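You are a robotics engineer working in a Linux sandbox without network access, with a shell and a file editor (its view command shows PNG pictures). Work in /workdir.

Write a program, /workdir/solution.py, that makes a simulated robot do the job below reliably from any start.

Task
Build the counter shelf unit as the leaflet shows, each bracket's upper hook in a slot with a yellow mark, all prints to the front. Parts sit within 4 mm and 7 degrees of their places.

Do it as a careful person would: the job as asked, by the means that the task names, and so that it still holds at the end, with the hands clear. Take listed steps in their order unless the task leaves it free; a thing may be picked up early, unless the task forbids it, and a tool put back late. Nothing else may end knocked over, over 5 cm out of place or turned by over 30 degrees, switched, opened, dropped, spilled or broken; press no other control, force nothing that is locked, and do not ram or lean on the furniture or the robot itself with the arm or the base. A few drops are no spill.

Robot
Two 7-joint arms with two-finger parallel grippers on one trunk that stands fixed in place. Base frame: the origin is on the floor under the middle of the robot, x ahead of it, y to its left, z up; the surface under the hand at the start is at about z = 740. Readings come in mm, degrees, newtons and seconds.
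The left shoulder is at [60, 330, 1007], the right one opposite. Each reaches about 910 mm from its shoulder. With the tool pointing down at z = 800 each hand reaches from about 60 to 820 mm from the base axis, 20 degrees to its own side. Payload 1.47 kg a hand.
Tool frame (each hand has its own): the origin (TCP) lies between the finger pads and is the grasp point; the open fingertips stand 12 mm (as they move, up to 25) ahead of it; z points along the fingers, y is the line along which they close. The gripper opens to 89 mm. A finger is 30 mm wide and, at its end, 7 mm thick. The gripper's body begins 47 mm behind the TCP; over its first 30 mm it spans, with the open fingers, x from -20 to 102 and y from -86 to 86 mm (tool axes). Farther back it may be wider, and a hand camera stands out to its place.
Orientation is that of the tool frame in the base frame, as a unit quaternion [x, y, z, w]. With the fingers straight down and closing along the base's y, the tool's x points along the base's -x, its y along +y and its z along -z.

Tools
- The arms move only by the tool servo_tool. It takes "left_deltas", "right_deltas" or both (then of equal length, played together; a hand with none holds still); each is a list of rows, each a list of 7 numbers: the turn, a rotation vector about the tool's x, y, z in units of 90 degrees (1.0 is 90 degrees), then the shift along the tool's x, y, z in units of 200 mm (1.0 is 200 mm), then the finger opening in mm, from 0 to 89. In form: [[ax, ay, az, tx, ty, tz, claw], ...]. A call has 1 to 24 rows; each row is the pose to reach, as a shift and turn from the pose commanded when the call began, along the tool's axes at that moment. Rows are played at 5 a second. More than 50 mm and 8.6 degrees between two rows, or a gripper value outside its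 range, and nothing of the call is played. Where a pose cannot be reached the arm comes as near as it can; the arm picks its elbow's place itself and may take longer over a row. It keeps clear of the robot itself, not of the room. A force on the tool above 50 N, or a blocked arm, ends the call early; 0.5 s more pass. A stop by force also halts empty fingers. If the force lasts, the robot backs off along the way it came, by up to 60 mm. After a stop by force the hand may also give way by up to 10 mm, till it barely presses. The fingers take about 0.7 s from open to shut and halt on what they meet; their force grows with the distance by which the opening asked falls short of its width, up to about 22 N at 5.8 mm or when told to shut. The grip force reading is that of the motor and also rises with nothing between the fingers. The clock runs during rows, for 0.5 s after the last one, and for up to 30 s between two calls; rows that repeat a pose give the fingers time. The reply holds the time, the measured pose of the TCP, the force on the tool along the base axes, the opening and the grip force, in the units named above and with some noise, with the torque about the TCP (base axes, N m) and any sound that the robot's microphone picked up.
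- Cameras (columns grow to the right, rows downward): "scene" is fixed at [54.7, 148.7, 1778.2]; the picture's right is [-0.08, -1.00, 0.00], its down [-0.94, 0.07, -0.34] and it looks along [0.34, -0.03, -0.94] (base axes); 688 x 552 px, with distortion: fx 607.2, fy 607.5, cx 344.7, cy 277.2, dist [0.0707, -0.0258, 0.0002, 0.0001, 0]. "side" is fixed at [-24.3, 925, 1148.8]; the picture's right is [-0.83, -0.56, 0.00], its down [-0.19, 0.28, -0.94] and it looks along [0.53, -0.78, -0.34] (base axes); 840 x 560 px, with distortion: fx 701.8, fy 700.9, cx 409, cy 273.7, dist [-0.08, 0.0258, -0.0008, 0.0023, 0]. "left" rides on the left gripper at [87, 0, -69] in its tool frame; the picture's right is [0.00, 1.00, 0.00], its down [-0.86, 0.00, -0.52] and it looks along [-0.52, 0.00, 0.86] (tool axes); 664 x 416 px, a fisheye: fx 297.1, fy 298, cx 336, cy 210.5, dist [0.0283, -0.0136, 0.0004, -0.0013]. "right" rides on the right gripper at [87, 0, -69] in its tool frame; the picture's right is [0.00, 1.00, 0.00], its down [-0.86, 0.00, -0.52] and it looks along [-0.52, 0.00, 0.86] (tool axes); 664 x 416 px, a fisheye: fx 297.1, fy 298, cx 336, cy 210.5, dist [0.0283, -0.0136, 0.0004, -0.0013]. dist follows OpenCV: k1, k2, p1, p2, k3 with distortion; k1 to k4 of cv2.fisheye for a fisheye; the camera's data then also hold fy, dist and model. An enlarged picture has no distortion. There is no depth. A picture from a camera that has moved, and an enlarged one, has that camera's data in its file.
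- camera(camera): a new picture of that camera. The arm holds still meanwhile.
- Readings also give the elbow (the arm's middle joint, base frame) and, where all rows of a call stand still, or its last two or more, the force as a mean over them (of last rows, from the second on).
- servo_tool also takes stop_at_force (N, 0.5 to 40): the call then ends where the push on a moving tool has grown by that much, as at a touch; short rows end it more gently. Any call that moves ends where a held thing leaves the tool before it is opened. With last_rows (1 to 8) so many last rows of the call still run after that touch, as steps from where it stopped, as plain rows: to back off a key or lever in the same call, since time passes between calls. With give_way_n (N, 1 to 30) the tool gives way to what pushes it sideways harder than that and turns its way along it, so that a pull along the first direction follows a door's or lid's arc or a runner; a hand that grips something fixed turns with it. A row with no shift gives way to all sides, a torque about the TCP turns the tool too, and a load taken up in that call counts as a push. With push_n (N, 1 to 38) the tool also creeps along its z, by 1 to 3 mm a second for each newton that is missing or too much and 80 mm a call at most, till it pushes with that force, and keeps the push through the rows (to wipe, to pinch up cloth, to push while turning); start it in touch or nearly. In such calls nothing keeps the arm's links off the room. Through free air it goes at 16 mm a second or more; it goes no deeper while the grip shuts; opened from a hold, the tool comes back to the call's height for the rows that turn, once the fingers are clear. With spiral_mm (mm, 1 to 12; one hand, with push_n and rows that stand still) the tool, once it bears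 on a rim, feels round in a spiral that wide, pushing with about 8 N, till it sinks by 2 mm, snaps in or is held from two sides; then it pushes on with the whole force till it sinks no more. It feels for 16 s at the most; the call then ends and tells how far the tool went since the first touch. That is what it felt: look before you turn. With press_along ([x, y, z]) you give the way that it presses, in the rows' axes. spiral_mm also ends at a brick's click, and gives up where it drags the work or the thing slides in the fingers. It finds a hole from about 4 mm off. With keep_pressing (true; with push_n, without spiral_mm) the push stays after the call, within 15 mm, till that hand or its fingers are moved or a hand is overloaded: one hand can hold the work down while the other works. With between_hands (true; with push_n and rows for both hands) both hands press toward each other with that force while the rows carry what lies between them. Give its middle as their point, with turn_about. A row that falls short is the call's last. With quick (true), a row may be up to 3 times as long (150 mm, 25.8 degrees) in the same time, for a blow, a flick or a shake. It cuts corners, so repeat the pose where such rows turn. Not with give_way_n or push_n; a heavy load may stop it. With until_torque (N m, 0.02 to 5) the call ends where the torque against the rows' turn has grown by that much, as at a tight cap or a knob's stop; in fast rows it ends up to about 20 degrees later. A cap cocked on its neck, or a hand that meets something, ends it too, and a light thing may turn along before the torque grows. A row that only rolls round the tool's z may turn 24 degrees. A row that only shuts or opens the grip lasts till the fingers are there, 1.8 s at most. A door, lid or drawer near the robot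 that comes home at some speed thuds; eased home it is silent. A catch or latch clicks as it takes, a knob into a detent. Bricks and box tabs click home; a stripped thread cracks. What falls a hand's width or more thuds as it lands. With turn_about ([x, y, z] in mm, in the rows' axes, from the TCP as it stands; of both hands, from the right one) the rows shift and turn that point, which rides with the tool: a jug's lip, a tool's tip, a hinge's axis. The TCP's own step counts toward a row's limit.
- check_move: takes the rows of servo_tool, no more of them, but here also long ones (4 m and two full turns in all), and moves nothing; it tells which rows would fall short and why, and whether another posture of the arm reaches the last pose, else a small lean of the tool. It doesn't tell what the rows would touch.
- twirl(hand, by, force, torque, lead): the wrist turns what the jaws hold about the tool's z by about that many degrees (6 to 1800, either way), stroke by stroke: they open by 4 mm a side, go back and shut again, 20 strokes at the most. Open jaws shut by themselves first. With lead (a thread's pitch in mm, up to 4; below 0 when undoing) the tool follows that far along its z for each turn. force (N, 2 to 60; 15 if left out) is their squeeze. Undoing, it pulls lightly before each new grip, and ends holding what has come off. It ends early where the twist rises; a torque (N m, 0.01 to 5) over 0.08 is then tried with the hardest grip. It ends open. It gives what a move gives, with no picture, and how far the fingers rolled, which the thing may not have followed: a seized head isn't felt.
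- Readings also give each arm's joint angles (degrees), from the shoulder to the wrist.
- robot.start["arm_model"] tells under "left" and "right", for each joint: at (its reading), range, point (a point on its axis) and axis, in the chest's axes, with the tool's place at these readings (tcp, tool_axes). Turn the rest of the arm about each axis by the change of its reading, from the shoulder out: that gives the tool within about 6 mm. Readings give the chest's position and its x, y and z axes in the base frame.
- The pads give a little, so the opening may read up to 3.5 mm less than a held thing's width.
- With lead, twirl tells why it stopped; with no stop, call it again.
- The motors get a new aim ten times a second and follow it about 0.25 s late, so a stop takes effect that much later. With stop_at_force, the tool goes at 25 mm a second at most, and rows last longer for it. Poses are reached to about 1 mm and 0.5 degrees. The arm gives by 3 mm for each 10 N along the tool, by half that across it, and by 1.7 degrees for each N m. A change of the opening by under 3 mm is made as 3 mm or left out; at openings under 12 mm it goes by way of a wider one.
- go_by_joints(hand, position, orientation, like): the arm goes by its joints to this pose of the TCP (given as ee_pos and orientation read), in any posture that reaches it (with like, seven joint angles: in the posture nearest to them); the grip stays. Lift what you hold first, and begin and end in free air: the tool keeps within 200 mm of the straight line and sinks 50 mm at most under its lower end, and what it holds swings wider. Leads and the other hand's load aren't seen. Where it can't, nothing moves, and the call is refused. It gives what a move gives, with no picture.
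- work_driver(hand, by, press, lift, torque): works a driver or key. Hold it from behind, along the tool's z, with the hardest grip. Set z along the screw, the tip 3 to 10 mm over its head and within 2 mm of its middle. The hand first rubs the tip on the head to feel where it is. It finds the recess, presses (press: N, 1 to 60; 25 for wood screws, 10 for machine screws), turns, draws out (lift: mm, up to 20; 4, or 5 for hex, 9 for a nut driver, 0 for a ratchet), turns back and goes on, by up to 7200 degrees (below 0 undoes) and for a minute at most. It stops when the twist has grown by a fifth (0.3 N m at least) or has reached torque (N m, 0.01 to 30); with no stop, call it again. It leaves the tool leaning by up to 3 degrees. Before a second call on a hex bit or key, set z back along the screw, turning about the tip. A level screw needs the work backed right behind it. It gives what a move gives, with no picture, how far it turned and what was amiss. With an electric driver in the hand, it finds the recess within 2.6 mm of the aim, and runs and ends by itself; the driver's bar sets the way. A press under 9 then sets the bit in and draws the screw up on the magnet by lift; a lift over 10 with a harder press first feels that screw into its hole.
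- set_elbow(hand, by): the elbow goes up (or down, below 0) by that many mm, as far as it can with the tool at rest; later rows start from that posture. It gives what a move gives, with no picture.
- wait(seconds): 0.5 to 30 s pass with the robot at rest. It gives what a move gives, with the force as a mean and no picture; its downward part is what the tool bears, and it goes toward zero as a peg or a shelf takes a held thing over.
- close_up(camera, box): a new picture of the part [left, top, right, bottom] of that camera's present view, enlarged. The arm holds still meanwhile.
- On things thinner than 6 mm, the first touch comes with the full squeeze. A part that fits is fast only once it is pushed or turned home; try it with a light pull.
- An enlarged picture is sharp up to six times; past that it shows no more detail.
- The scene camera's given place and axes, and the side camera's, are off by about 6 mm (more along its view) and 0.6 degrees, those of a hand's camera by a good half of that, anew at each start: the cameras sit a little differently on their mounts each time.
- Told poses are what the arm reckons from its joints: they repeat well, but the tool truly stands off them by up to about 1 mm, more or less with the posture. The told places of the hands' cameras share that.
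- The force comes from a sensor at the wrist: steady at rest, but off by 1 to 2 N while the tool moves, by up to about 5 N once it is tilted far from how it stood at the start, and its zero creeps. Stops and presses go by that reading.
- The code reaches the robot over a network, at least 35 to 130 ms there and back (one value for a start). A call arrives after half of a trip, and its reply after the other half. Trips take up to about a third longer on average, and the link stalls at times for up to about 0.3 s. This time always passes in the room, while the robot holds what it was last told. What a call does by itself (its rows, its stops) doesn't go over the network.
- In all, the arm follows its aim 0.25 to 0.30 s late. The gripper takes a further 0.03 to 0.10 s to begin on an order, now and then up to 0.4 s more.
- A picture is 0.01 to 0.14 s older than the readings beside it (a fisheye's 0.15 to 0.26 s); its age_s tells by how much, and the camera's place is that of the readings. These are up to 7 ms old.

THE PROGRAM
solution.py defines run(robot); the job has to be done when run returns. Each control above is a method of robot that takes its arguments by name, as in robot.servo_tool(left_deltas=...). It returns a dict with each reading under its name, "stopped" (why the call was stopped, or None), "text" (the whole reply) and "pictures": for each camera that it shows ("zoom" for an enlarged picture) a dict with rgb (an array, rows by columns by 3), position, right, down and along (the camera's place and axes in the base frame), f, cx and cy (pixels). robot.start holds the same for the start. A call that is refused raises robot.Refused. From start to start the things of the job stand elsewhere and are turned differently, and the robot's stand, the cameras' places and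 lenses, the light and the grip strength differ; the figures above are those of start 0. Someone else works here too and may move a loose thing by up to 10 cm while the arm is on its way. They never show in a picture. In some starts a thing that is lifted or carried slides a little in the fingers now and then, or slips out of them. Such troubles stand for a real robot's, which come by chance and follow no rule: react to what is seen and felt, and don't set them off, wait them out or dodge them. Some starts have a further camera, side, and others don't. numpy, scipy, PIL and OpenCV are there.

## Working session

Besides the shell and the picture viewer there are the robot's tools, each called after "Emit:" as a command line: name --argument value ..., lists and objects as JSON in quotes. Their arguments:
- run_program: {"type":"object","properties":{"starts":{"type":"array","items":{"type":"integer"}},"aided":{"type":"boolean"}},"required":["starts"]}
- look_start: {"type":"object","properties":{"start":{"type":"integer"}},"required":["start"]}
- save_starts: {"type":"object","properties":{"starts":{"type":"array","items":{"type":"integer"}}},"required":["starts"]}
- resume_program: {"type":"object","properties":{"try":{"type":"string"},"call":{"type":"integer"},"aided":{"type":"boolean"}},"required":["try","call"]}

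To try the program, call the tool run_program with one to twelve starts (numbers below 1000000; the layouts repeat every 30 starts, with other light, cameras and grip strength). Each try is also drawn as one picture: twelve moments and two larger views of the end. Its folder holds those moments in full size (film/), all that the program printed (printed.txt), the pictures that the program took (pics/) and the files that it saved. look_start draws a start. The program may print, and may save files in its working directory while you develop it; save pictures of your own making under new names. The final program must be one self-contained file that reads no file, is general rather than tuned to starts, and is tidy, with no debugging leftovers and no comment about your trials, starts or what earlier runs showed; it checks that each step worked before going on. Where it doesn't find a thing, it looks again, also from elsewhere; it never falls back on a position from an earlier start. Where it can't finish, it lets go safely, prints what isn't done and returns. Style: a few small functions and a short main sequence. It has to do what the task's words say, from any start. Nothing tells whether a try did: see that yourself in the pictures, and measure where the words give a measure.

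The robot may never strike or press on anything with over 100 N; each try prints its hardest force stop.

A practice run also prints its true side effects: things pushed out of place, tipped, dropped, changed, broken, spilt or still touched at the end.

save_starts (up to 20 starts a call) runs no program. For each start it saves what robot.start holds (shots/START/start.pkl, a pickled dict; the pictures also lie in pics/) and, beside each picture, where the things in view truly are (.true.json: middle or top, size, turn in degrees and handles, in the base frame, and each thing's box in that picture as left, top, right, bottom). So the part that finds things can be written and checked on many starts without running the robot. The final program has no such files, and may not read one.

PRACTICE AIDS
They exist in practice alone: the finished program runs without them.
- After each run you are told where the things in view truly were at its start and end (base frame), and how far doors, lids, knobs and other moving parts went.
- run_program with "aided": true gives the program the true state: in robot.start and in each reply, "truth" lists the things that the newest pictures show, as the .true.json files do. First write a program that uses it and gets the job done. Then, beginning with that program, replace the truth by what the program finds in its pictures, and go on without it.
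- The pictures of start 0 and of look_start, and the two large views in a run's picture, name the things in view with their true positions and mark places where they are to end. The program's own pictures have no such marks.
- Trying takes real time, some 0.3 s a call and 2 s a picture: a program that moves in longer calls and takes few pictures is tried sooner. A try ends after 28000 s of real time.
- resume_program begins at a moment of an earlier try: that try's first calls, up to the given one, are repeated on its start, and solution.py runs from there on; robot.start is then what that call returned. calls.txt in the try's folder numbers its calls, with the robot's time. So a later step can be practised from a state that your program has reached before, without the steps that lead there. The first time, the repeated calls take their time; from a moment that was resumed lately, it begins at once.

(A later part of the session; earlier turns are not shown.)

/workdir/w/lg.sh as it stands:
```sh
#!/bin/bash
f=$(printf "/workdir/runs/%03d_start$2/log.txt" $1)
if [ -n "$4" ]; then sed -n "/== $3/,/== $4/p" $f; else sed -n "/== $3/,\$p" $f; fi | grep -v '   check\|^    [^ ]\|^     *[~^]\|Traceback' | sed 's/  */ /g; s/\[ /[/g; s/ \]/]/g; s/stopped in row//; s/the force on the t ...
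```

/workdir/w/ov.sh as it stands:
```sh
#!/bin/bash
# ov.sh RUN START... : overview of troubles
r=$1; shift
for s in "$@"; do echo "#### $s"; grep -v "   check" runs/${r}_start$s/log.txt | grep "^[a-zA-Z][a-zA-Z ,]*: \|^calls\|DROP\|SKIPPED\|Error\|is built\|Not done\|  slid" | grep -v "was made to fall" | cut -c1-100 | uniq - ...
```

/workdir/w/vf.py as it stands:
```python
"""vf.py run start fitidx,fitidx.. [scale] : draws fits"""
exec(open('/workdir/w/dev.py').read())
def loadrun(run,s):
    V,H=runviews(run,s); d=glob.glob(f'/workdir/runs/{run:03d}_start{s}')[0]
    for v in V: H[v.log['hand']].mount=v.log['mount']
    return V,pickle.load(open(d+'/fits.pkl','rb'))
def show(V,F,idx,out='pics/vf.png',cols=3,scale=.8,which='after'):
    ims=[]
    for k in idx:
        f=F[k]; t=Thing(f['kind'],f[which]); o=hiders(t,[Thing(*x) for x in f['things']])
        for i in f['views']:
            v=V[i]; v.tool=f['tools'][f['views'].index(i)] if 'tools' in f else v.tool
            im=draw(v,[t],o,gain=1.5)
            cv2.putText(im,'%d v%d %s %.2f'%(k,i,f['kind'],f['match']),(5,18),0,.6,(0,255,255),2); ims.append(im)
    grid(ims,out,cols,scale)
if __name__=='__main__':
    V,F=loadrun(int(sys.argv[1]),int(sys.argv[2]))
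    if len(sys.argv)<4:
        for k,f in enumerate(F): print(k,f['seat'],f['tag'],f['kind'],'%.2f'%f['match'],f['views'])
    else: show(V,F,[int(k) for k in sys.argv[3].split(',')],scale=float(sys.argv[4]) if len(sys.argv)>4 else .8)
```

Emit:
run_program --starts '[273,274,275,276,277,278,279,280,281,282,283]'

```text
start 273: the program ran to its end; ended at 2352 s after 1546 calls; force stops 0; side effects: none; picture: runs/044_start273/film.png
truly, at the start (base frame, mm): shelf base middle [581.0, 69.0, 761.0], turned -6.0 degrees; slotted upright middle [674.0, -48.0, 856.0], turned 19.0 degrees; back panel middle [468.0, -147.0, 794.0], turned -90.0 degrees; slotted upright middle [290.0, -128.0, 856.0], turned -107.0 degrees; back panel middle [523.0, -147.0, 794.0], turned -90.0 degrees; shelf bracket middle [362.0, 198.0, 765.0], turned -90.0 degrees; shelf divider middle [375.0, 229.0, 764.0], turned 0.0 degrees; shelf bracket middle [362.0, 136.0, 765.0], turned -90.0 degrees; shelf divider middle [375.0, 167.0, 764.0], turned 0.0 degrees; metal shelf middle [349.0, 385.0, 757.0], turned -93.0 degrees; price fence middle [372.0, -147.0, 761.0], turned -90.0 degrees; shelf bracket middle [362.0, 74.0, 765.0], turned -90.0 degrees; shelf divider middle [375.0, 105.0, 764.0], turned 0.0 degrees; shelf bracket middle [362.0, 12.0, 765.0], turned -90.0 degrees; shelf divider middle [375.0, 43.0, 764.0], turned 0.0 degrees; metal shelf middle [481.0, 398.0, 757.0], turned -98.0 degrees
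truly, at the end (base frame, mm): shelf base middle [581.0, 69.0, 761.0], turned -6.0 degrees; slotted upright middle [690.0, 105.0, 864.0], turned -6.0 degrees; back panel middle [586.0, 115.0, 928.0], turned -5.0 degrees; slotted upright middle [481.0, 126.0, 864.0], turned -6.0 degrees; back panel middle [586.0, 116.0, 831.0], turned -6.0 degrees; shelf bracket middle [475.0, 77.0, 836.0], turned -6.0 degrees; shelf divider middle [545.0, 63.0, 971.0], turned 84.0 degrees; shelf bracket middle [476.0, 76.0, 924.0], turned -5.0 degrees; shelf divider middle [546.0, 67.0, 883.0], turned 84.0 degrees; metal shelf middle [579.0, 57.0, 950.0], turned -6.0 degrees; price fence middle [576.0, 12.0, 778.0], turned -6.0 degrees; shelf bracket middle [684.0, 56.0, 836.0], turned -6.0 degrees; shelf divider middle [615.0, 57.0, 971.0], turned -96.0 degrees; shelf bracket middle [685.0, 55.0, 924.0], turned -5.0 degrees; shelf divider middle [615.0, 59.0, 883.0], turned -96.0 degrees; metal shelf middle [580.0, 59.0, 862.0], turned -6.0 degrees

start 274: the program ran to its end; ended at 2133 s after 1514 calls; force stops 0; side effects: none; picture: runs/044_start274/film.png
truly, at the start (base frame, mm): shelf base middle [524.0, 79.0, 761.0], turned -88.0 degrees; slotted upright middle [664.0, 87.0, 856.0], turned -64.0 degrees; back panel middle [405.0, -179.0, 794.0], turned -91.0 degrees; slotted upright middle [635.0, -62.0, 856.0], turned 117.0 degrees; back panel middle [460.0, -180.0, 794.0], turned -91.0 degrees; shelf bracket middle [351.0, 155.0, 765.0], turned -97.0 degrees; shelf divider middle [368.0, 184.0, 764.0], turned -7.0 degrees; shelf bracket middle [344.0, 93.0, 765.0], turned -97.0 degrees; shelf divider middle [360.0, 123.0, 764.0],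 turned -7.0 degrees; metal shelf middle [321.0, 340.0, 757.0], turned -91.0 degrees; price fence middle [309.0, -177.0, 761.0], turned -91.0 degrees; shelf bracket middle [336.0, 31.0, 765.0], turned -97.0 degrees; shelf divider middle [353.0, 61.0, 764.0], turned -7.0 degrees; shelf bracket middle [329.0, -30.0, 765.0], turned -97.0 degrees; shelf divider middle [346.0, 0.0, 764.0], turned -7.0 degrees; metal shelf middle [473.0, 348.0, 757.0], turned -92.0 degrees
truly, at the end (base frame, mm): shelf base middle [524.0, 79.0, 761.0], turned -88.0 degrees; slotted upright middle [566.0, 186.0, 864.0], turned -88.0 degrees; back panel middle [571.0, 82.0, 831.0], turned 93.0 degrees; slotted upright middle [576.0, -24.0, 864.0], turned -88.0 degrees; back panel middle [570.0, 80.0, 928.0], turned -87.0 degrees; shelf bracket middle [517.0, 183.0, 836.0], turned -88.0 degrees; shelf divider middle [516.0, 112.0, 883.0], turned -178.0 degrees; shelf bracket middle [526.0, -26.0, 836.0], turned -88.0 degrees; shelf divider middle [519.0, 44.0, 883.0], turned -178.0 degrees; metal shelf middle [513.0, 79.0, 950.0], turned -88.0 degrees; price fence middle [472.0, 77.0, 964.0], turned -88.0 degrees; shelf bracket middle [525.0, -26.0, 924.0], turned -88.0 degrees; shelf divider middle [517.0, 44.0, 971.0], turned -178.0 degrees; shelf bracket middle [516.0, 183.0, 924.0], turned -88.0 degrees; shelf divider middle [515.0, 114.0, 971.0], turned -178.0 degrees; metal shelf middle [514.0, 78.0, 862.0], turned -88.0 degrees

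start 275: the program ran to its end; ended at 2180 s after 1494 calls; force stops 0; side effects: none; picture: runs/044_start275/film.png
truly, at the start (base frame, mm): shelf base middle [495.0, 172.0, 761.0], turned -88.0 degrees; slotted upright middle [620.0, 187.0, 856.0], turned 33.0 degrees; back panel middle [414.0, -90.0, 794.0], turned -94.0 degrees; slotted upright middle [605.0, 45.0, 856.0], turned -109.0 degrees; back panel middle [469.0, -95.0, 794.0], turned -94.0 degrees; shelf bracket middle [321.0, 252.0, 765.0], turned -85.0 degrees; shelf divider middle [331.0, 285.0, 764.0], turned 5.0 degrees; shelf bracket middle [327.0, 190.0, 765.0], turned -85.0 degrees; shelf divider middle [337.0, 223.0, 764.0], turned 5.0 degrees; metal shelf middle [308.0, 442.0, 757.0], turned -80.0 degrees; price fence middle [319.0, -83.0, 761.0], turned -94.0 degrees; shelf bracket middle [332.0, 129.0, 765.0], turned -85.0 degrees; shelf divider middle [342.0, 161.0, 764.0], turned 5.0 degrees; shelf bracket middle [338.0, 67.0, 765.0], turned -85.0 degrees; shelf divider middle [348.0, 100.0, 764.0], turned 5.0 degrees; metal shelf middle [466.0, 445.0, 757.0], turned -89.0 degrees
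truly, at the end (base frame, mm): shelf base middle [495.0, 172.0, 761.0], turned -88.0 degrees; slotted upright middle [539.0, 278.0, 864.0], turned -88.0 degrees; back panel middle [542.0, 172.0, 831.0], turned 92.0 degrees; slotted upright middle [545.0, 68.0, 864.0], turned -88.0 degrees; back panel middle [541.0, 173.0, 928.0], turned 92.0 degrees; shelf bracket middle [494.0, 67.0, 924.0], turned -88.0 degrees; shelf divider middle [488.0, 137.0, 971.0], turned 2.0 degrees; shelf bracket middle [495.0, 67.0, 836.0], turned -88.0 degrees; shelf divider middle [490.0, 136.0, 883.0], turned -179.0 degrees; metal shelf middle [484.0, 171.0, 950.0], turned -88.0 degrees; price fence middle [438.0, 170.0, 778.0], turned -88.0 degrees; shelf bracket middle [489.0, 277.0, 836.0], turned -88.0 degrees; shelf divider middle [488.0, 208.0, 883.0], turned -179.0 degrees; shelf bracket middle [489.0, 277.0, 924.0], turned -88.0 degrees; shelf divider middle [486.0, 207.0, 971.0], turned -178.0 degrees; metal shelf middle [485.0, 172.0, 862.0], turned -89.0 degrees

start 276: the program ran to its end; ended at 2140 s after 1517 calls; force stops 0; side effects: none; picture: runs/044_start276/film.png
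truly, at the start (base frame, mm): shelf base middle [602.0, 164.0, 761.0], turned -94.0 degrees; slotted upright middle [708.0, -74.0, 856.0], turned -98.0 degrees; back panel middle [510.0, -94.0, 794.0], turned -93.0 degrees; slotted upright middle [740.0, 20.0, 856.0], turned -81.0 degrees; back panel middle [565.0, -96.0, 794.0], turned -93.0 degrees; shelf bracket middle [409.0, 268.0, 765.0], turned -87.0 degrees; shelf divider middle [420.0, 300.0, 764.0], turned 3.0 degrees; shelf bracket middle [413.0, 206.0, 765.0], turned -87.0 degrees; shelf divider middle [424.0, 238.0, 764.0], turned 3.0 degrees; metal shelf middle [419.0, 448.0, 757.0], turned -90.0 degrees; price fence middle [414.0, -89.0, 761.0], turned -93.0 degrees; shelf bracket middle [416.0, 144.0, 765.0], turned -87.0 degrees; shelf divider middle [427.0, 176.0, 764.0], turned 3.0 degrees; shelf bracket middle [419.0, 82.0, 765.0], turned -87.0 degrees; shelf divider middle [431.0, 114.0, 764.0], turned 3.0 degrees; metal shelf middle [542.0, 456.0, 757.0], turned -92.0 degrees
truly, at the end (base frame, mm): shelf base middle [602.0, 164.0, 761.0], turned -94.0 degrees; slotted upright middle [642.0, 56.0, 864.0], turned -94.0 degrees; back panel middle [649.0, 160.0, 831.0], turned -94.0 degrees; slotted upright middle [656.0, 265.0, 864.0], turned -94.0 degrees; back panel middle [648.0, 160.0, 928.0], turned -94.0 degrees; shelf bracket middle [591.0, 58.0, 924.0], turned -93.0 degrees; shelf divider middle [591.0, 128.0, 971.0], turned -4.0 degrees; shelf bracket middle [592.0, 59.0, 836.0], turned -94.0 degrees; shelf divider middle [597.0, 198.0, 971.0], turned 176.0 degrees; metal shelf middle [591.0, 163.0, 950.0], turned -94.0 degrees; price fence middle [545.0, 167.0, 778.0], turned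 -94.0 degrees; shelf bracket middle [606.0, 269.0, 924.0], turned -93.0 degrees; shelf divider middle [591.0, 129.0, 883.0], turned 176.0 degrees; shelf bracket middle [607.0, 268.0, 836.0], turned -94.0 degrees; shelf divider middle [596.0, 199.0, 883.0], turned 176.0 degrees; metal shelf middle [590.0, 165.0, 862.0], turned -94.0 degrees

start 277: the program ran to its end; ended at 2227 s after 1543 calls; force stops 0; side effects: none; picture: runs/044_start277/film.png
truly, at the start (base frame, mm): shelf base middle [540.0, 141.0, 761.0], turned 6.0 degrees; slotted upright middle [622.0, -74.0, 856.0], turned -156.0 degrees; back panel middle [403.0, -94.0, 794.0], turned -90.0 degrees; slotted upright middle [659.0, -176.0, 856.0], turned -119.0 degrees; back panel middle [458.0, -94.0, 794.0], turned -90.0 degrees; shelf bracket middle [305.0, 275.0, 765.0], turned -94.0 degrees; shelf divider middle [320.0, 305.0, 764.0], turned -4.0 degrees; shelf bracket middle [301.0, 213.0, 765.0], turned -94.0 degrees; shelf divider middle [316.0, 243.0, 764.0], turned -4.0 degrees; metal shelf middle [301.0, 457.0, 757.0], turned 99.0 degrees; price fence middle [308.0, -94.0, 761.0], turned -90.0 degrees; shelf bracket middle [297.0, 151.0, 765.0], turned -94.0 degrees; shelf divider middle [312.0, 182.0, 764.0], turned -4.0 degrees; shelf bracket middle [293.0, 89.0, 765.0], turned -94.0 degrees; shelf divider middle [308.0, 120.0, 764.0], turned -4.0 degrees; metal shelf middle [451.0, 455.0, 757.0], turned -93.0 degrees
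truly, at the end (base frame, mm): shelf base middle [540.0, 141.0, 761.0], turned 6.0 degrees; slotted upright middle [640.0, 199.0, 864.0], turned 6.0 degrees; back panel middle [535.0, 187.0, 928.0], turned -174.0 degrees; slotted upright middle [431.0, 177.0, 864.0], turned 6.0 degrees; back panel middle [537.0, 189.0, 831.0], turned -174.0 degrees; shelf bracket middle [645.0, 148.0, 924.0], turned 6.0 degrees; shelf divider middle [575.0, 135.0, 883.0], turned -84.0 degrees; shelf bracket middle [437.0, 127.0, 924.0], turned 6.0 degrees; shelf divider middle [508.0, 129.0, 971.0], turned 96.0 degrees; metal shelf middle [542.0, 129.0, 862.0], turned 6.0 degrees; price fence middle [545.0, 84.0, 778.0], turned 6.0 degrees; shelf bracket middle [645.0, 149.0, 836.0], turned 6.0 degrees; shelf divider middle [507.0, 128.0, 883.0], turned 96.0 degrees; shelf bracket middle [436.0, 128.0, 836.0], turned 6.0 degrees; shelf divider middle [577.0, 137.0, 971.0], turned 96.0 degrees; metal shelf middle [543.0, 130.0, 950.0], turned 6.0 degrees

start 278: the program ran to its end; ended at 2088 s after 1510 calls; force stops 0; side effects: none; picture: runs/044_start278/film.png
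truly, at the start (base frame, mm): shelf base middle [521.0, 53.0, 761.0], turned -87.0 degrees; slotted upright middle [460.0, -332.0, 856.0], turned 69.0 degrees; back panel middle [468.0, -197.0, 794.0], turned -90.0 degrees; slotted upright middle [651.0, -237.0, 856.0], turned 96.0 degrees; back panel middle [523.0, -197.0, 794.0], turned -90.0 degrees; shelf bracket middle [335.0, 144.0, 765.0], turned -85.0 degrees; shelf divider middle [345.0, 176.0, 764.0], turned 5.0 degrees; shelf bracket middle [341.0, 82.0, 765.0], turned -85.0 degrees; shelf divider middle [351.0, 115.0, 764.0], turned 5.0 degrees; metal shelf middle [363.0, 349.0, 757.0], turned -94.0 degrees; price fence middle [372.0, -197.0, 761.0], turned -90.0 degrees; shelf bracket middle [346.0, 20.0, 765.0], turned -85.0 degrees; shelf divider middle [356.0, 53.0, 764.0], turned 5.0 degrees; shelf bracket middle [351.0, -41.0, 765.0], turned -85.0 degrees; shelf divider middle [362.0, -9.0, 764.0], turned 5.0 degrees; metal shelf middle [516.0, 317.0, 757.0], turned -90.0 degrees
truly, at the end (base frame, mm): shelf base middle [521.0, 53.0, 761.0], turned -87.0 degrees; slotted upright middle [563.0, 160.0, 864.0], turned -87.0 degrees; back panel middle [567.0, 55.0, 928.0], turned -87.0 degrees; slotted upright middle [572.0, -50.0, 864.0], turned -87.0 degrees; back panel middle [568.0, 54.0, 831.0], turned -88.0 degrees; shelf bracket middle [514.0, 158.0, 836.0], turned -88.0 degrees; shelf divider middle [513.0, 89.0, 883.0], turned -178.0 degrees; shelf bracket middle [523.0, -52.0, 836.0], turned -88.0 degrees; shelf divider middle [516.0, 18.0, 883.0], turned -178.0 degrees; metal shelf middle [509.0, 52.0, 950.0], turned -88.0 degrees; price fence middle [470.0, 53.0, 876.0], turned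 -88.0 degrees; shelf bracket middle [522.0, -52.0, 924.0], turned -87.0 degrees; shelf divider middle [513.0, 17.0, 971.0], turned -178.0 degrees; shelf bracket middle [513.0, 157.0, 924.0], turned -87.0 degrees; shelf divider middle [510.0, 87.0, 971.0], turned 2.0 degrees; metal shelf middle [511.0, 53.0, 862.0], turned -88.0 degrees

start 279: the program ran to its end; ended at 2317 s after 1608 calls; force stops 0; side effects: none; picture: runs/044_start279/film.png
truly, at the start (base frame, mm): shelf base middle [493.0, 55.0, 761.0], turned -89.0 degrees; slotted upright middle [619.0, -155.0, 856.0], turned 94.0 degrees; back panel middle [418.0, -197.0, 794.0], turned -90.0 degrees; slotted upright middle [630.0, 33.0, 856.0], turned 118.0 degrees; back panel middle [473.0, -197.0, 794.0], turned -90.0 degrees; shelf bracket middle [282.0, 160.0, 765.0], turned -88.0 degrees; shelf divider middle [294.0, 192.0, 764.0], turned 2.0 degrees; shelf bracket middle [284.0, 98.0, 765.0], turned -88.0 degrees; shelf divider middle [296.0, 130.0, 764.0], turned 2.0 degrees; metal shelf middle [313.0, 347.0, 757.0], turned -90.0 degrees; price fence middle [322.0, -197.0, 761.0], turned -90.0 degrees; shelf bracket middle [286.0, 36.0, 765.0], turned -88.0 degrees; shelf divider middle [298.0, 68.0, 764.0], turned 2.0 degrees; shelf bracket middle [288.0, -26.0, 765.0], turned -88.0 degrees; shelf divider middle [300.0, 6.0, 764.0], turned 2.0 degrees; metal shelf middle [450.0, 337.0, 757.0], turned 90.0 degrees
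truly, at the end (base frame, mm): shelf base middle [493.0, 55.0, 761.0], turned -89.0 degrees; slotted upright middle [542.0, -49.0, 864.0], turned -89.0 degrees; back panel middle [541.0, 55.0, 831.0], turned 91.0 degrees; slotted upright middle [539.0, 161.0, 864.0], turned -89.0 degrees; back panel middle [540.0, 55.0, 928.0], turned -90.0 degrees; shelf bracket middle [492.0, -50.0, 836.0], turned -89.0 degrees; shelf divider middle [484.0, 90.0, 883.0], turned 1.0 degrees; shelf bracket middle [490.0, 160.0, 836.0], turned -89.0 degrees; shelf divider middle [484.0, 20.0, 883.0], turned 1.0 degrees; metal shelf middle [483.0, 55.0, 950.0], turned -89.0 degrees; price fence middle [437.0, 55.0, 778.0], turned -89.0 degrees; shelf bracket middle [491.0, -49.0, 924.0], turned -89.0 degrees; shelf divider middle [485.0, 90.0, 971.0], turned -179.0 degrees; shelf bracket middle [489.0, 160.0, 924.0], turned -89.0 degrees; shelf divider middle [486.0, 20.0, 971.0], turned -179.0 degrees; metal shelf middle [482.0, 55.0, 862.0], turned -89.0 degrees

start 280: the program ran to its end; ended at 2141 s after 1511 calls; force stops 0; side effects: none; picture: runs/044_start280/film.png
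truly, at the start (base frame, mm): shelf base middle [503.0, 58.0, 761.0], turned -82.0 degrees; slotted upright middle [624.0, -156.0, 856.0], turned -178.0 degrees; back panel middle [418.0, -197.0, 794.0], turned -90.0 degrees; slotted upright middle [235.0, -305.0, 856.0], turned -70.0 degrees; back panel middle [473.0, -197.0, 794.0], turned -90.0 degrees; shelf bracket middle [336.0, 139.0, 765.0], turned -90.0 degrees; shelf divider middle [349.0, 170.0, 764.0], turned 0.0 degrees; shelf bracket middle [336.0, 77.0, 765.0], turned -90.0 degrees; shelf divider middle [349.0, 108.0, 764.0], turned 0.0 degrees; metal shelf middle [295.0, 334.0, 757.0], turned -91.0 degrees; price fence middle [322.0, -197.0, 761.0], turned -90.0 degrees; shelf bracket middle [336.0, 15.0, 765.0], turned -90.0 degrees; shelf divider middle [349.0, 46.0, 764.0], turned 0.0 degrees; shelf bracket middle [336.0, -47.0, 765.0], turned -90.0 degrees; shelf divider middle [349.0, -16.0, 764.0], turned 0.0 degrees; metal shelf middle [459.0, 324.0, 757.0], turned -98.0 degrees
truly, at the end (base frame, mm): shelf base middle [503.0, 58.0, 761.0], turned -82.0 degrees; slotted upright middle [564.0, -40.0, 864.0], turned -82.0 degrees; back panel middle [549.0, 65.0, 928.0], turned -82.0 degrees; slotted upright middle [535.0, 168.0, 864.0], turned -82.0 degrees; back panel middle [550.0, 63.0, 831.0], turned -82.0 degrees; shelf bracket middle [486.0, 162.0, 836.0], turned -82.0 degrees; shelf divider middle [491.0, 91.0, 971.0], turned 8.0 degrees; shelf bracket middle [515.0, -47.0, 836.0], turned -82.0 degrees; shelf divider middle [491.0, 90.0, 883.0], turned -172.0 degrees; metal shelf middle [493.0, 56.0, 950.0], turned -82.0 degrees; price fence middle [446.0, 49.0, 778.0], turned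 -82.0 degrees; shelf bracket middle [514.0, -47.0, 924.0], turned -82.0 degrees; shelf divider middle [500.0, 21.0, 883.0], turned 8.0 degrees; shelf bracket middle [485.0, 161.0, 924.0], turned -82.0 degrees; shelf divider middle [501.0, 22.0, 971.0], turned 8.0 degrees; metal shelf middle [493.0, 55.0, 862.0], turned -82.0 degrees

start 281: the program ran to its end; ended at 2175 s after 1474 calls; force stops 0; side effects: none; picture: runs/044_start281/film.png
truly, at the start (base frame, mm): shelf base middle [507.0, 125.0, 761.0], turned -90.0 degrees; slotted upright middle [410.0, 82.0, 856.0], turned 77.0 degrees; back panel middle [409.0, -145.0, 794.0], turned -88.0 degrees; slotted upright middle [643.0, -42.0, 856.0], turned 139.0 degrees; back panel middle [464.0, -144.0, 794.0], turned -88.0 degrees; shelf bracket middle [309.0, 189.0, 765.0], turned -92.0 degrees; shelf divider middle [323.0, 220.0, 764.0], turned -2.0 degrees; shelf bracket middle [306.0, 127.0, 765.0], turned -92.0 degrees; shelf divider middle [320.0, 158.0, 764.0], turned -2.0 degrees; metal shelf middle [320.0, 405.0, 757.0], turned -95.0 degrees; price fence middle [314.0, -148.0, 761.0], turned -88.0 degrees; shelf bracket middle [303.0, 65.0, 765.0], turned -92.0 degrees; shelf divider middle [318.0, 96.0, 764.0], turned -2.0 degrees; shelf bracket middle [301.0, 3.0, 765.0], turned -92.0 degrees; shelf divider middle [315.0, 34.0, 764.0], turned -2.0 degrees; metal shelf middle [471.0, 380.0, 757.0], turned -92.0 degrees
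truly, at the end (base frame, mm): shelf base middle [507.0, 125.0, 761.0], turned -90.0 degrees; slotted upright middle [554.0, 230.0, 864.0], turned -90.0 degrees; back panel middle [553.0, 124.0, 928.0], turned -90.0 degrees; slotted upright middle [554.0, 20.0, 864.0], turned -90.0 degrees; back panel middle [554.0, 124.0, 831.0], turned -90.0 degrees; shelf bracket middle [504.0, 21.0, 924.0], turned -90.0 degrees; shelf divider middle [500.0, 90.0, 883.0], turned 0.0 degrees; shelf bracket middle [505.0, 230.0, 836.0], turned -90.0 degrees; shelf divider middle [499.0, 90.0, 971.0], turned -179.0 degrees; metal shelf middle [495.0, 125.0, 950.0], turned -90.0 degrees; price fence middle [454.0, 125.0, 964.0], turned -90.0 degrees; shelf bracket middle [505.0, 20.0, 836.0], turned -90.0 degrees; shelf divider middle [499.0, 161.0, 971.0], turned -180.0 degrees; shelf bracket middle [504.0, 230.0, 924.0], turned -90.0 degrees; shelf divider middle [500.0, 160.0, 883.0], turned 180.0 degrees; metal shelf middle [497.0, 125.0, 862.0], turned -90.0 degrees

start 282: the program ran to its end; ended at 2091 s after 1486 calls; force stops 0; side effects: none; picture: runs/044_start282/film.png
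truly, at the start (base frame, mm): shelf base middle [497.0, 119.0, 761.0], turned -90.0 degrees; slotted upright middle [621.0, 96.0, 856.0], turned -64.0 degrees; back panel middle [409.0, -151.0, 794.0], turned -87.0 degrees; slotted upright middle [647.0, -87.0, 856.0], turned -7.0 degrees; back panel middle [464.0, -148.0, 794.0], turned -87.0 degrees; shelf bracket middle [332.0, 184.0, 765.0], turned -89.0 degrees; shelf divider middle [344.0, 216.0, 764.0], turned 1.0 degrees; shelf bracket middle [333.0, 122.0, 765.0], turned -89.0 degrees; shelf divider middle [345.0, 154.0, 764.0], turned 1.0 degrees; metal shelf middle [312.0, 371.0, 757.0], turned -93.0 degrees; price fence middle [314.0, -156.0, 761.0], turned -87.0 degrees; shelf bracket middle [334.0, 60.0, 765.0], turned -89.0 degrees; shelf divider middle [346.0, 92.0, 764.0], turned 1.0 degrees; shelf bracket middle [335.0, -2.0, 765.0], turned -89.0 degrees; shelf divider middle [348.0, 30.0, 764.0], turned 1.0 degrees; metal shelf middle [459.0, 400.0, 757.0], turned -98.0 degrees
truly, at the end (base frame, mm): shelf base middle [497.0, 119.0, 761.0], turned -90.0 degrees; slotted upright middle [543.0, 225.0, 864.0], turned -90.0 degrees; back panel middle [544.0, 120.0, 831.0], turned 90.0 degrees; slotted upright middle [545.0, 15.0, 864.0], turned -90.0 degrees; back panel middle [543.0, 120.0, 928.0], turned 91.0 degrees; shelf bracket middle [495.0, 15.0, 836.0], turned -90.0 degrees; shelf divider middle [490.0, 154.0, 883.0], turned 0.0 degrees; shelf bracket middle [494.0, 224.0, 836.0], turned -90.0 degrees; shelf divider middle [490.0, 84.0, 883.0], turned 0.0 degrees; metal shelf middle [487.0, 120.0, 950.0], turned -90.0 degrees; price fence middle [440.0, 119.0, 778.0], turned -90.0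 degrees; shelf bracket middle [494.0, 15.0, 924.0], turned -90.0 degrees; shelf divider middle [490.0, 85.0, 971.0], turned 0.0 degrees; shelf bracket middle [493.0, 224.0, 924.0], turned -90.0 degrees; shelf divider middle [490.0, 154.0, 971.0], turned -180.0 degrees; metal shelf middle [487.0, 120.0, 862.0], turned -90.0 degrees

start 283: the program ran to its end; ended at 2401 s after 1639 calls; force stops 0; side effects: none; picture: runs/044_start283/film.png
truly, at the start (base frame, mm): shelf base middle [532.0, 80.0, 761.0], turned 3.0 degrees; slotted upright middle [622.0, -70.0, 856.0], turned 61.0 degrees; back panel middle [424.0, -153.0, 794.0], turned -90.0 degrees; slotted upright middle [242.0, -142.0, 856.0], turned -57.0 degrees; back panel middle [479.0, -153.0, 794.0], turned -90.0 degrees; shelf bracket middle [293.0, 186.0, 765.0], turned -89.0 degrees; shelf divider middle [305.0, 217.0, 764.0], turned 1.0 degrees; shelf bracket middle [294.0, 124.0, 765.0], turned -89.0 degrees; shelf divider middle [307.0, 156.0, 764.0], turned 1.0 degrees; metal shelf middle [304.0, 407.0, 757.0], turned -83.0 degrees; price fence middle [329.0, -153.0, 761.0], turned -90.0 degrees; shelf bracket middle [295.0, 62.0, 765.0], turned -89.0 degrees; shelf divider middle [308.0, 94.0, 764.0], turned 1.0 degrees; shelf bracket middle [297.0, 0.0, 765.0], turned -89.0 degrees; shelf divider middle [309.0, 32.0, 764.0], turned 1.0 degrees; metal shelf middle [430.0, 408.0, 757.0], turned -88.0 degrees
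truly, at the end (base frame, mm): shelf base middle [532.0, 80.0, 761.0], turned 3.0 degrees; slotted upright middle [634.0, 132.0, 864.0], turned 3.0 degrees; back panel middle [530.0, 127.0, 831.0], turned 3.0 degrees; slotted upright middle [424.0, 121.0, 864.0], turned 3.0 degrees; back panel middle [528.0, 126.0, 928.0], turned -176.0 degrees; shelf bracket middle [428.0, 70.0, 924.0], turned 4.0 degrees; shelf divider middle [498.0, 69.0, 883.0], turned 93.0 degrees; shelf bracket middle [427.0, 71.0, 836.0], turned 3.0 degrees; shelf divider middle [497.0, 69.0, 971.0], turned 93.0 degrees; metal shelf middle [532.0, 68.0, 950.0], turned 3.0 degrees; price fence middle [536.0, 23.0, 778.0], turned 3.0 degrees; shelf bracket middle [636.0, 83.0, 836.0], turned 3.0 degrees; shelf divider middle [566.0, 74.0, 971.0], turned 93.0 degrees; shelf bracket middle [637.0, 82.0, 924.0], turned 4.0 degrees; shelf divider middle [567.0, 72.0, 883.0], turned -87.0 degrees; metal shelf middle [532.0, 68.0, 862.0], turned 3.0 degrees
```

```bash
cd /workdir; for d in runs/044_start*; do echo "$d: $(tail -1 $d/printed.txt | cut -c1-120)"; done; w/ov.sh 044 273 274 275 276 277 278 279 280 281 282 283 | cut -c1-220
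```

```text
runs/044_start273: 
runs/044_start274: 
runs/044_start275: 
runs/044_start276: 
runs/044_start277: 
runs/044_start278: 
runs/044_start279: 
runs/044_start280: 
runs/044_start281: 
runs/044_start282: 
runs/044_start283: 
#### 273
upper shelf: the shelf slipped from the fingers
The shelf unit is built.
calls 1546 sim 2352.0 real 2746 cpu 293
#### 274
The shelf unit is built.
calls 1514 sim 2133.2 real 2606 cpu 247
#### 275
The shelf unit is built.
calls 1494 sim 2180.1 real 2681 cpu 288
#### 276
The shelf unit is built.
calls 1517 sim 2139.8 real 2546 cpu 233
#### 277
The shelf unit is built.
calls 1543 sim 2227.2 real 2663 cpu 251
#### 278
The shelf unit is built.
calls 1510 sim 2087.7 real 2579 cpu 276
#### 279
left upright: the upright slipped from the fingers
The shelf unit is built.
calls 1608 sim 2317.1 real 2813 cpu 372
#### 280
The shelf unit is built.
calls 1511 sim 2140.5 real 2524 cpu 245
#### 281
The shelf unit is built.
calls 1474 sim 2175.1 real 2617 cpu 273
#### 282
The shelf unit is built.
calls 1486 sim 2091.3 real 2505 cpu 243
#### 283
lower shelf: the lower shelf does not go in
The shelf unit is built.
calls 1639 sim 2400.9 real 2814 cpu 282
```

```bash
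cd /workdir; OMP_NUM_THREADS=1 python3 w/prints.py 44 && cp pics/a.png pics/prints44.png; OMP_NUM_THREADS=1 python3 w/end.py 44 && cp pics/a.png pics/end44.png; cat w/end.py
```

```text
"""end.py RUN : contact sheet of the finished units (last film frame, cropped), plus base yaw"""
import sys,glob,cv2,numpy as np,json,os
ims=[]
for d in sorted(glob.glob('/workdir/runs/%03d_start*'%int(sys.argv[1]))):
    im=cv2.imread(sorted(glob.glob(d+'/film/*'))[-1]); h,w=im.shape[:2]
    hsv=cv2.cvtColor(im,cv2.COLOR_BGR2HSV).astype(int)
    first=cv2.imread(sorted(glob.glob(d+'/film/*'))[0])
    y=((hsv[...,0]>20)&(hsv[...,0]<35)&(hsv[...,1]>150)&(hsv[...,2]>70)&(np.abs(im.astype(int)-first).sum(-1)>60)).astype(np.float32)
    y=cv2.GaussianBlur(y,(0,0),22); cy,cx=np.unravel_index(y.argmax(),y.shape); r=int(w*.135)
    c=cv2.getRectSubPix(im,(2*r,2*r),(float(cx),float(cy)-r*.2)); c=cv2.resize(c,(300,300),interpolation=cv2.INTER_CUBIC)
    cv2.putText(c,d.split('start')[-1],(4,18),0,.6,(0,0,255),2); ims.append(c)
while len(ims)%4: ims.append(np.zeros_like(ims[0]))
cv2.imwrite('/workdir/pics/a.png',np.vstack([np.hstack(ims[i:i+4]) for i in range(0,len(ims),4)]))
```

View /workdir/pics/prints44.png

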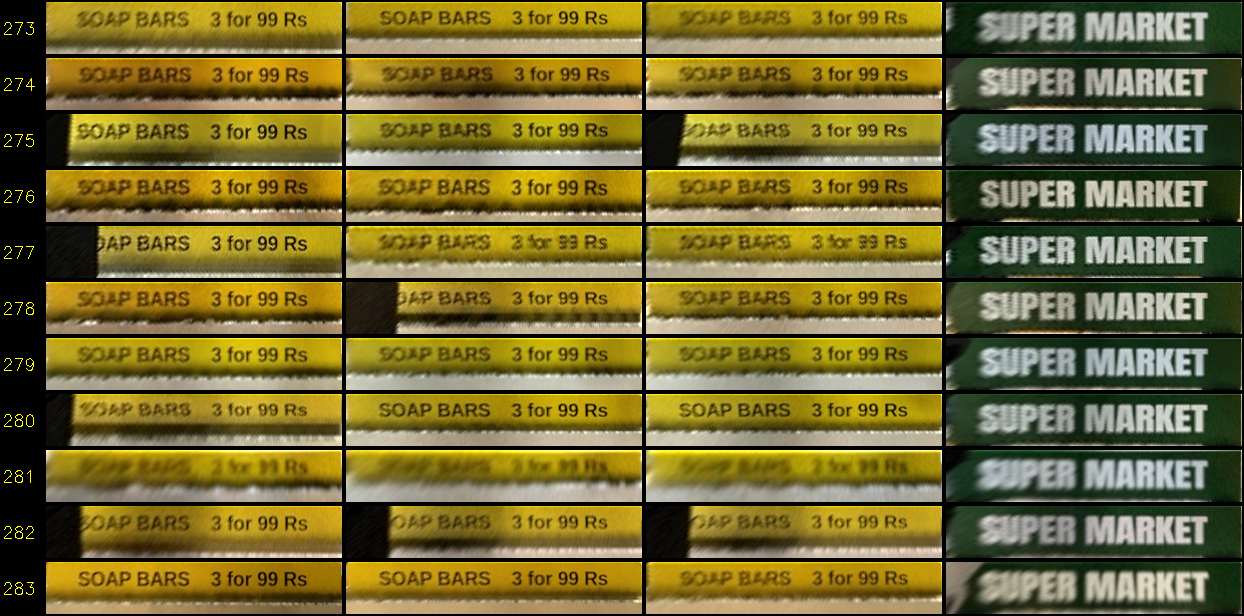

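View /workdir/pics/end44.png

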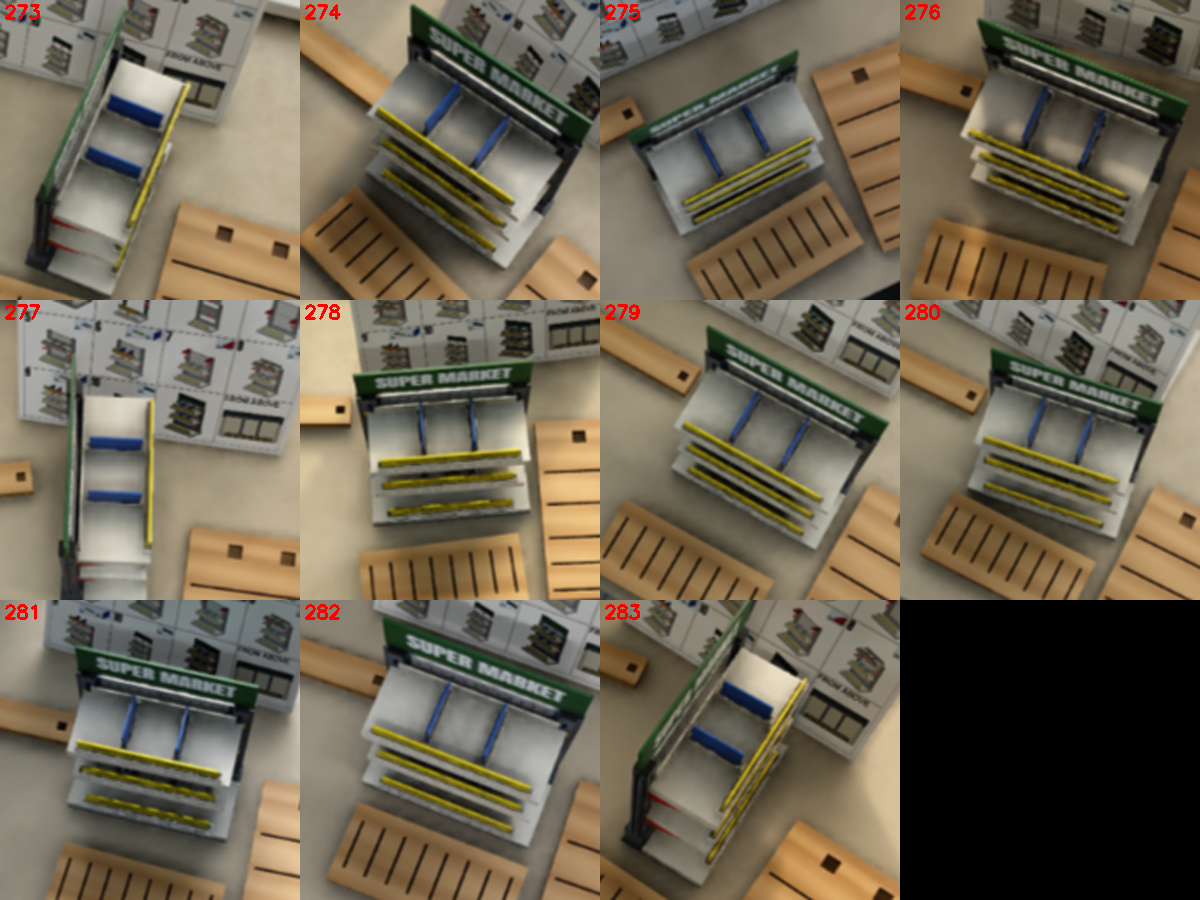

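```bash
cd /workdir; w/lg.sh 44 283 "lower shelf" "lower fence" | cut -c1-170 | grep -v "stop:" | head -110
```

```text
== lower shelf call 669 t 1042.7 cpu 160
 plan left 34.0 [0. -8. 31. 127.28 -127.28 -0.] 89 0.0
 inspect shelf [(0.65, 0.0), (0.45, 0.0)]
 fit shelf 0.65 [-0.02 -0.04 0.01 -0.06 -0.04 0.] v [104, 105]
 plan left 33.9 [0. -8. 31. 127.28 -127.28 -0.] 89 0.0
 fit shelf 0.71 [0.23 -0.07 -0.22 0.02 0.14 0.15] v [106, 107]
 fit shelf 0.71 [-0.05 0.05 0.18 0.07 -0.01 0.01] v [108]
 gripped 80.0 [-0.1 0.1 0.9] [-0.87 -0. 0.71 -0. 0.28 0.]
 fit upright 0.69 [0.31 0.13 -0.09 -0. 0.08 0.14] v [109, 110]
 fit upright 0.73 [0.43 -0.55 -0.09 0.4 0.32 0.05] v [111, 112]
 fit ref upright 0.43 [-0.58 0.92 -1. 0.03 0.02 -0.] v [113]
 fit ref upright 0.60 [-1.6 4.63 -0.03 -0.01 -0. -0.] v [113]
 fit held shelf 0.54 [-0. 0.4 -0.45 -0.23 -0. 0.] v [113]
 at [-0.14 -0.09 14.98]
 fit ref upright 0.43 [-0.87 0.41 -0.89 0.02 0.01 -0.] v [114]
 fit ref upright 0.00 [0. 0. 0. 0. 0. 0.] v [114]
 fit held shelf 0.58 [-0. 2.8 -0.86 -0.28 -0. 0.] v [114]
 felt [0. 0. 15. 0.] at [-0.24 2.61 14.73] [0.4 0.2 -1.6]
 felt [0. -20. 38. 0.] at [0.03 -18.43 39.33] [0.2 0.6 -1.8]
 fit ref upright 0.43 [-0.62 0.88 -1. 0.03 0.02 -0.] v [115]
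 fit ref upright 0.57 [-1.48 4.55 0.19 -0.01 -0. -0.] v [115]
 fit held shelf 0.55 [0. -2.28 -0.14 0.1 -0. 0.] v [115]
 at [0.24 -0.09 15.2]
 fit ref upright 0.44 [-0.87 0.44 -0.9 0.02 0.01 -0.] v [116]
 fit ref upright 0.00 [0. 0. 0. 0. 0. 0.] v [116]
 fit held shelf 0.58 [-0. 2.52 0.1 -0.07 -0. 0.] v [116]
 felt [0. -20. 38. 0.] at [0.64 -18.62 39.69] [0.5 0.6 -1.3]
 fit ref upright 0.43 [-0.64 0.88 -0.97 0.03 0.02 -0.] v [117]
 fit ref upright 0.59 [-1.63 4.52 -0.22 -0.01 -0. -0.] v [117]
 fit held shelf 0.54 [0. -2.39 0.08 -0.01 -0. 0.] v [117]
 at [0.22 0.36 14.85]
 fit ref upright 0.43 [-0.8 0.42 -0.88 0.02 0.01 -0.] v [118]
 fit ref upright 0.00 [0. 0. 0. 0. 0. 0.] v [118]
 fit held shelf 0.57 [-0. 2.4 -0.17 -0.03 -0. 0.] v [118]
 felt [0. 0. 15. 0.] at [0.03 2.87 14.89] [0.6 0.2 -1.8]
 felt [0. -20. 38. 0.] at [-0.06 -18.15 39.29] [0.5 0.3 -1.5]
 fit ref upright 0.43 [-0.7 0.74 -0.96 0.03 0.02 -0.] v [119]
 fit ref upright 0.60 [-1.52 4.51 -0.04 -0.01 -0. -0.] v [119]
 fit held shelf 0.52 [0. -2.76 0.41 -0.01 -0. 0.] v [119]
 at [-0.01 0.91 14.39]
 fit ref upright 0.43 [-0.72 0.43 -0.91 0.01 0.01 -0.] v [120]
 fit ref upright 0.00 [0. 0. 0. 0. 0. 0.] v [120]
 fit held shelf 0.57 [-0. 2.1 -0.09 -0.06 -0. 0.] v [120]
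 felt [0. 0. 15. 0.] at [-0.12 2.62 14.81] [0.1 0.5 -1.6]
 felt [0. -20. 38. 0.] at [-0.11 -18.3 39.21] [0.4 0.7 -1.5]
lower shelf: the lower shelf does not go in
 fit upright 0.68 [0.03 0.12 0.07 -0.02 -0.03 0.06] v [121, 122]
 fit upright 0.74 [-0.18 0.18 -0.07 0.03 0.01 -0.02] v [123, 124]
 fit ref upright 0.47 [-0.66 0.69 -1.04 0.02 0.02 -0.] v [125]
 fit ref upright 0.00 [0. 0. 0. -0. -0. -0.] v [125]
 fit held shelf 0.54 [0. -0.09 0.84 0.21 -0. 0.] v [125]
 at [-0.28 -0.81 15.21]
 fit ref upright 0.44 [-0.86 0.52 -0.99 0.02 0.02 -0.] v [126]
 fit ref upright 0.00 [0. 0. 0. -0. -0. -0.] v [126]
 fit held shelf 0.53 [-0. 0.33 0.13 0.26 -0. 0.] v [126]
 felt [0. 0. -4. 0.] at [0.07 0.91 -0.04] [-0.5 2.8 -2.3]
 fit ref upright 0.43 [-0.61 0.51 -1.06 0.01 0.01 -0.] v [127]
 fit ref upright 0.00 [0. 0. 0. -0. -0. -0.] v [127]
 fit held shelf 0.49 [-0. 0.51 0.42 0.2 -0. 0.] v [127]
 fit seated shelf 0.70 [0.91 -1.68 -1. 1.39 0.1 0.23] v [128, 129]
== lower fence call 843 t 1278.5 cpu 174
```

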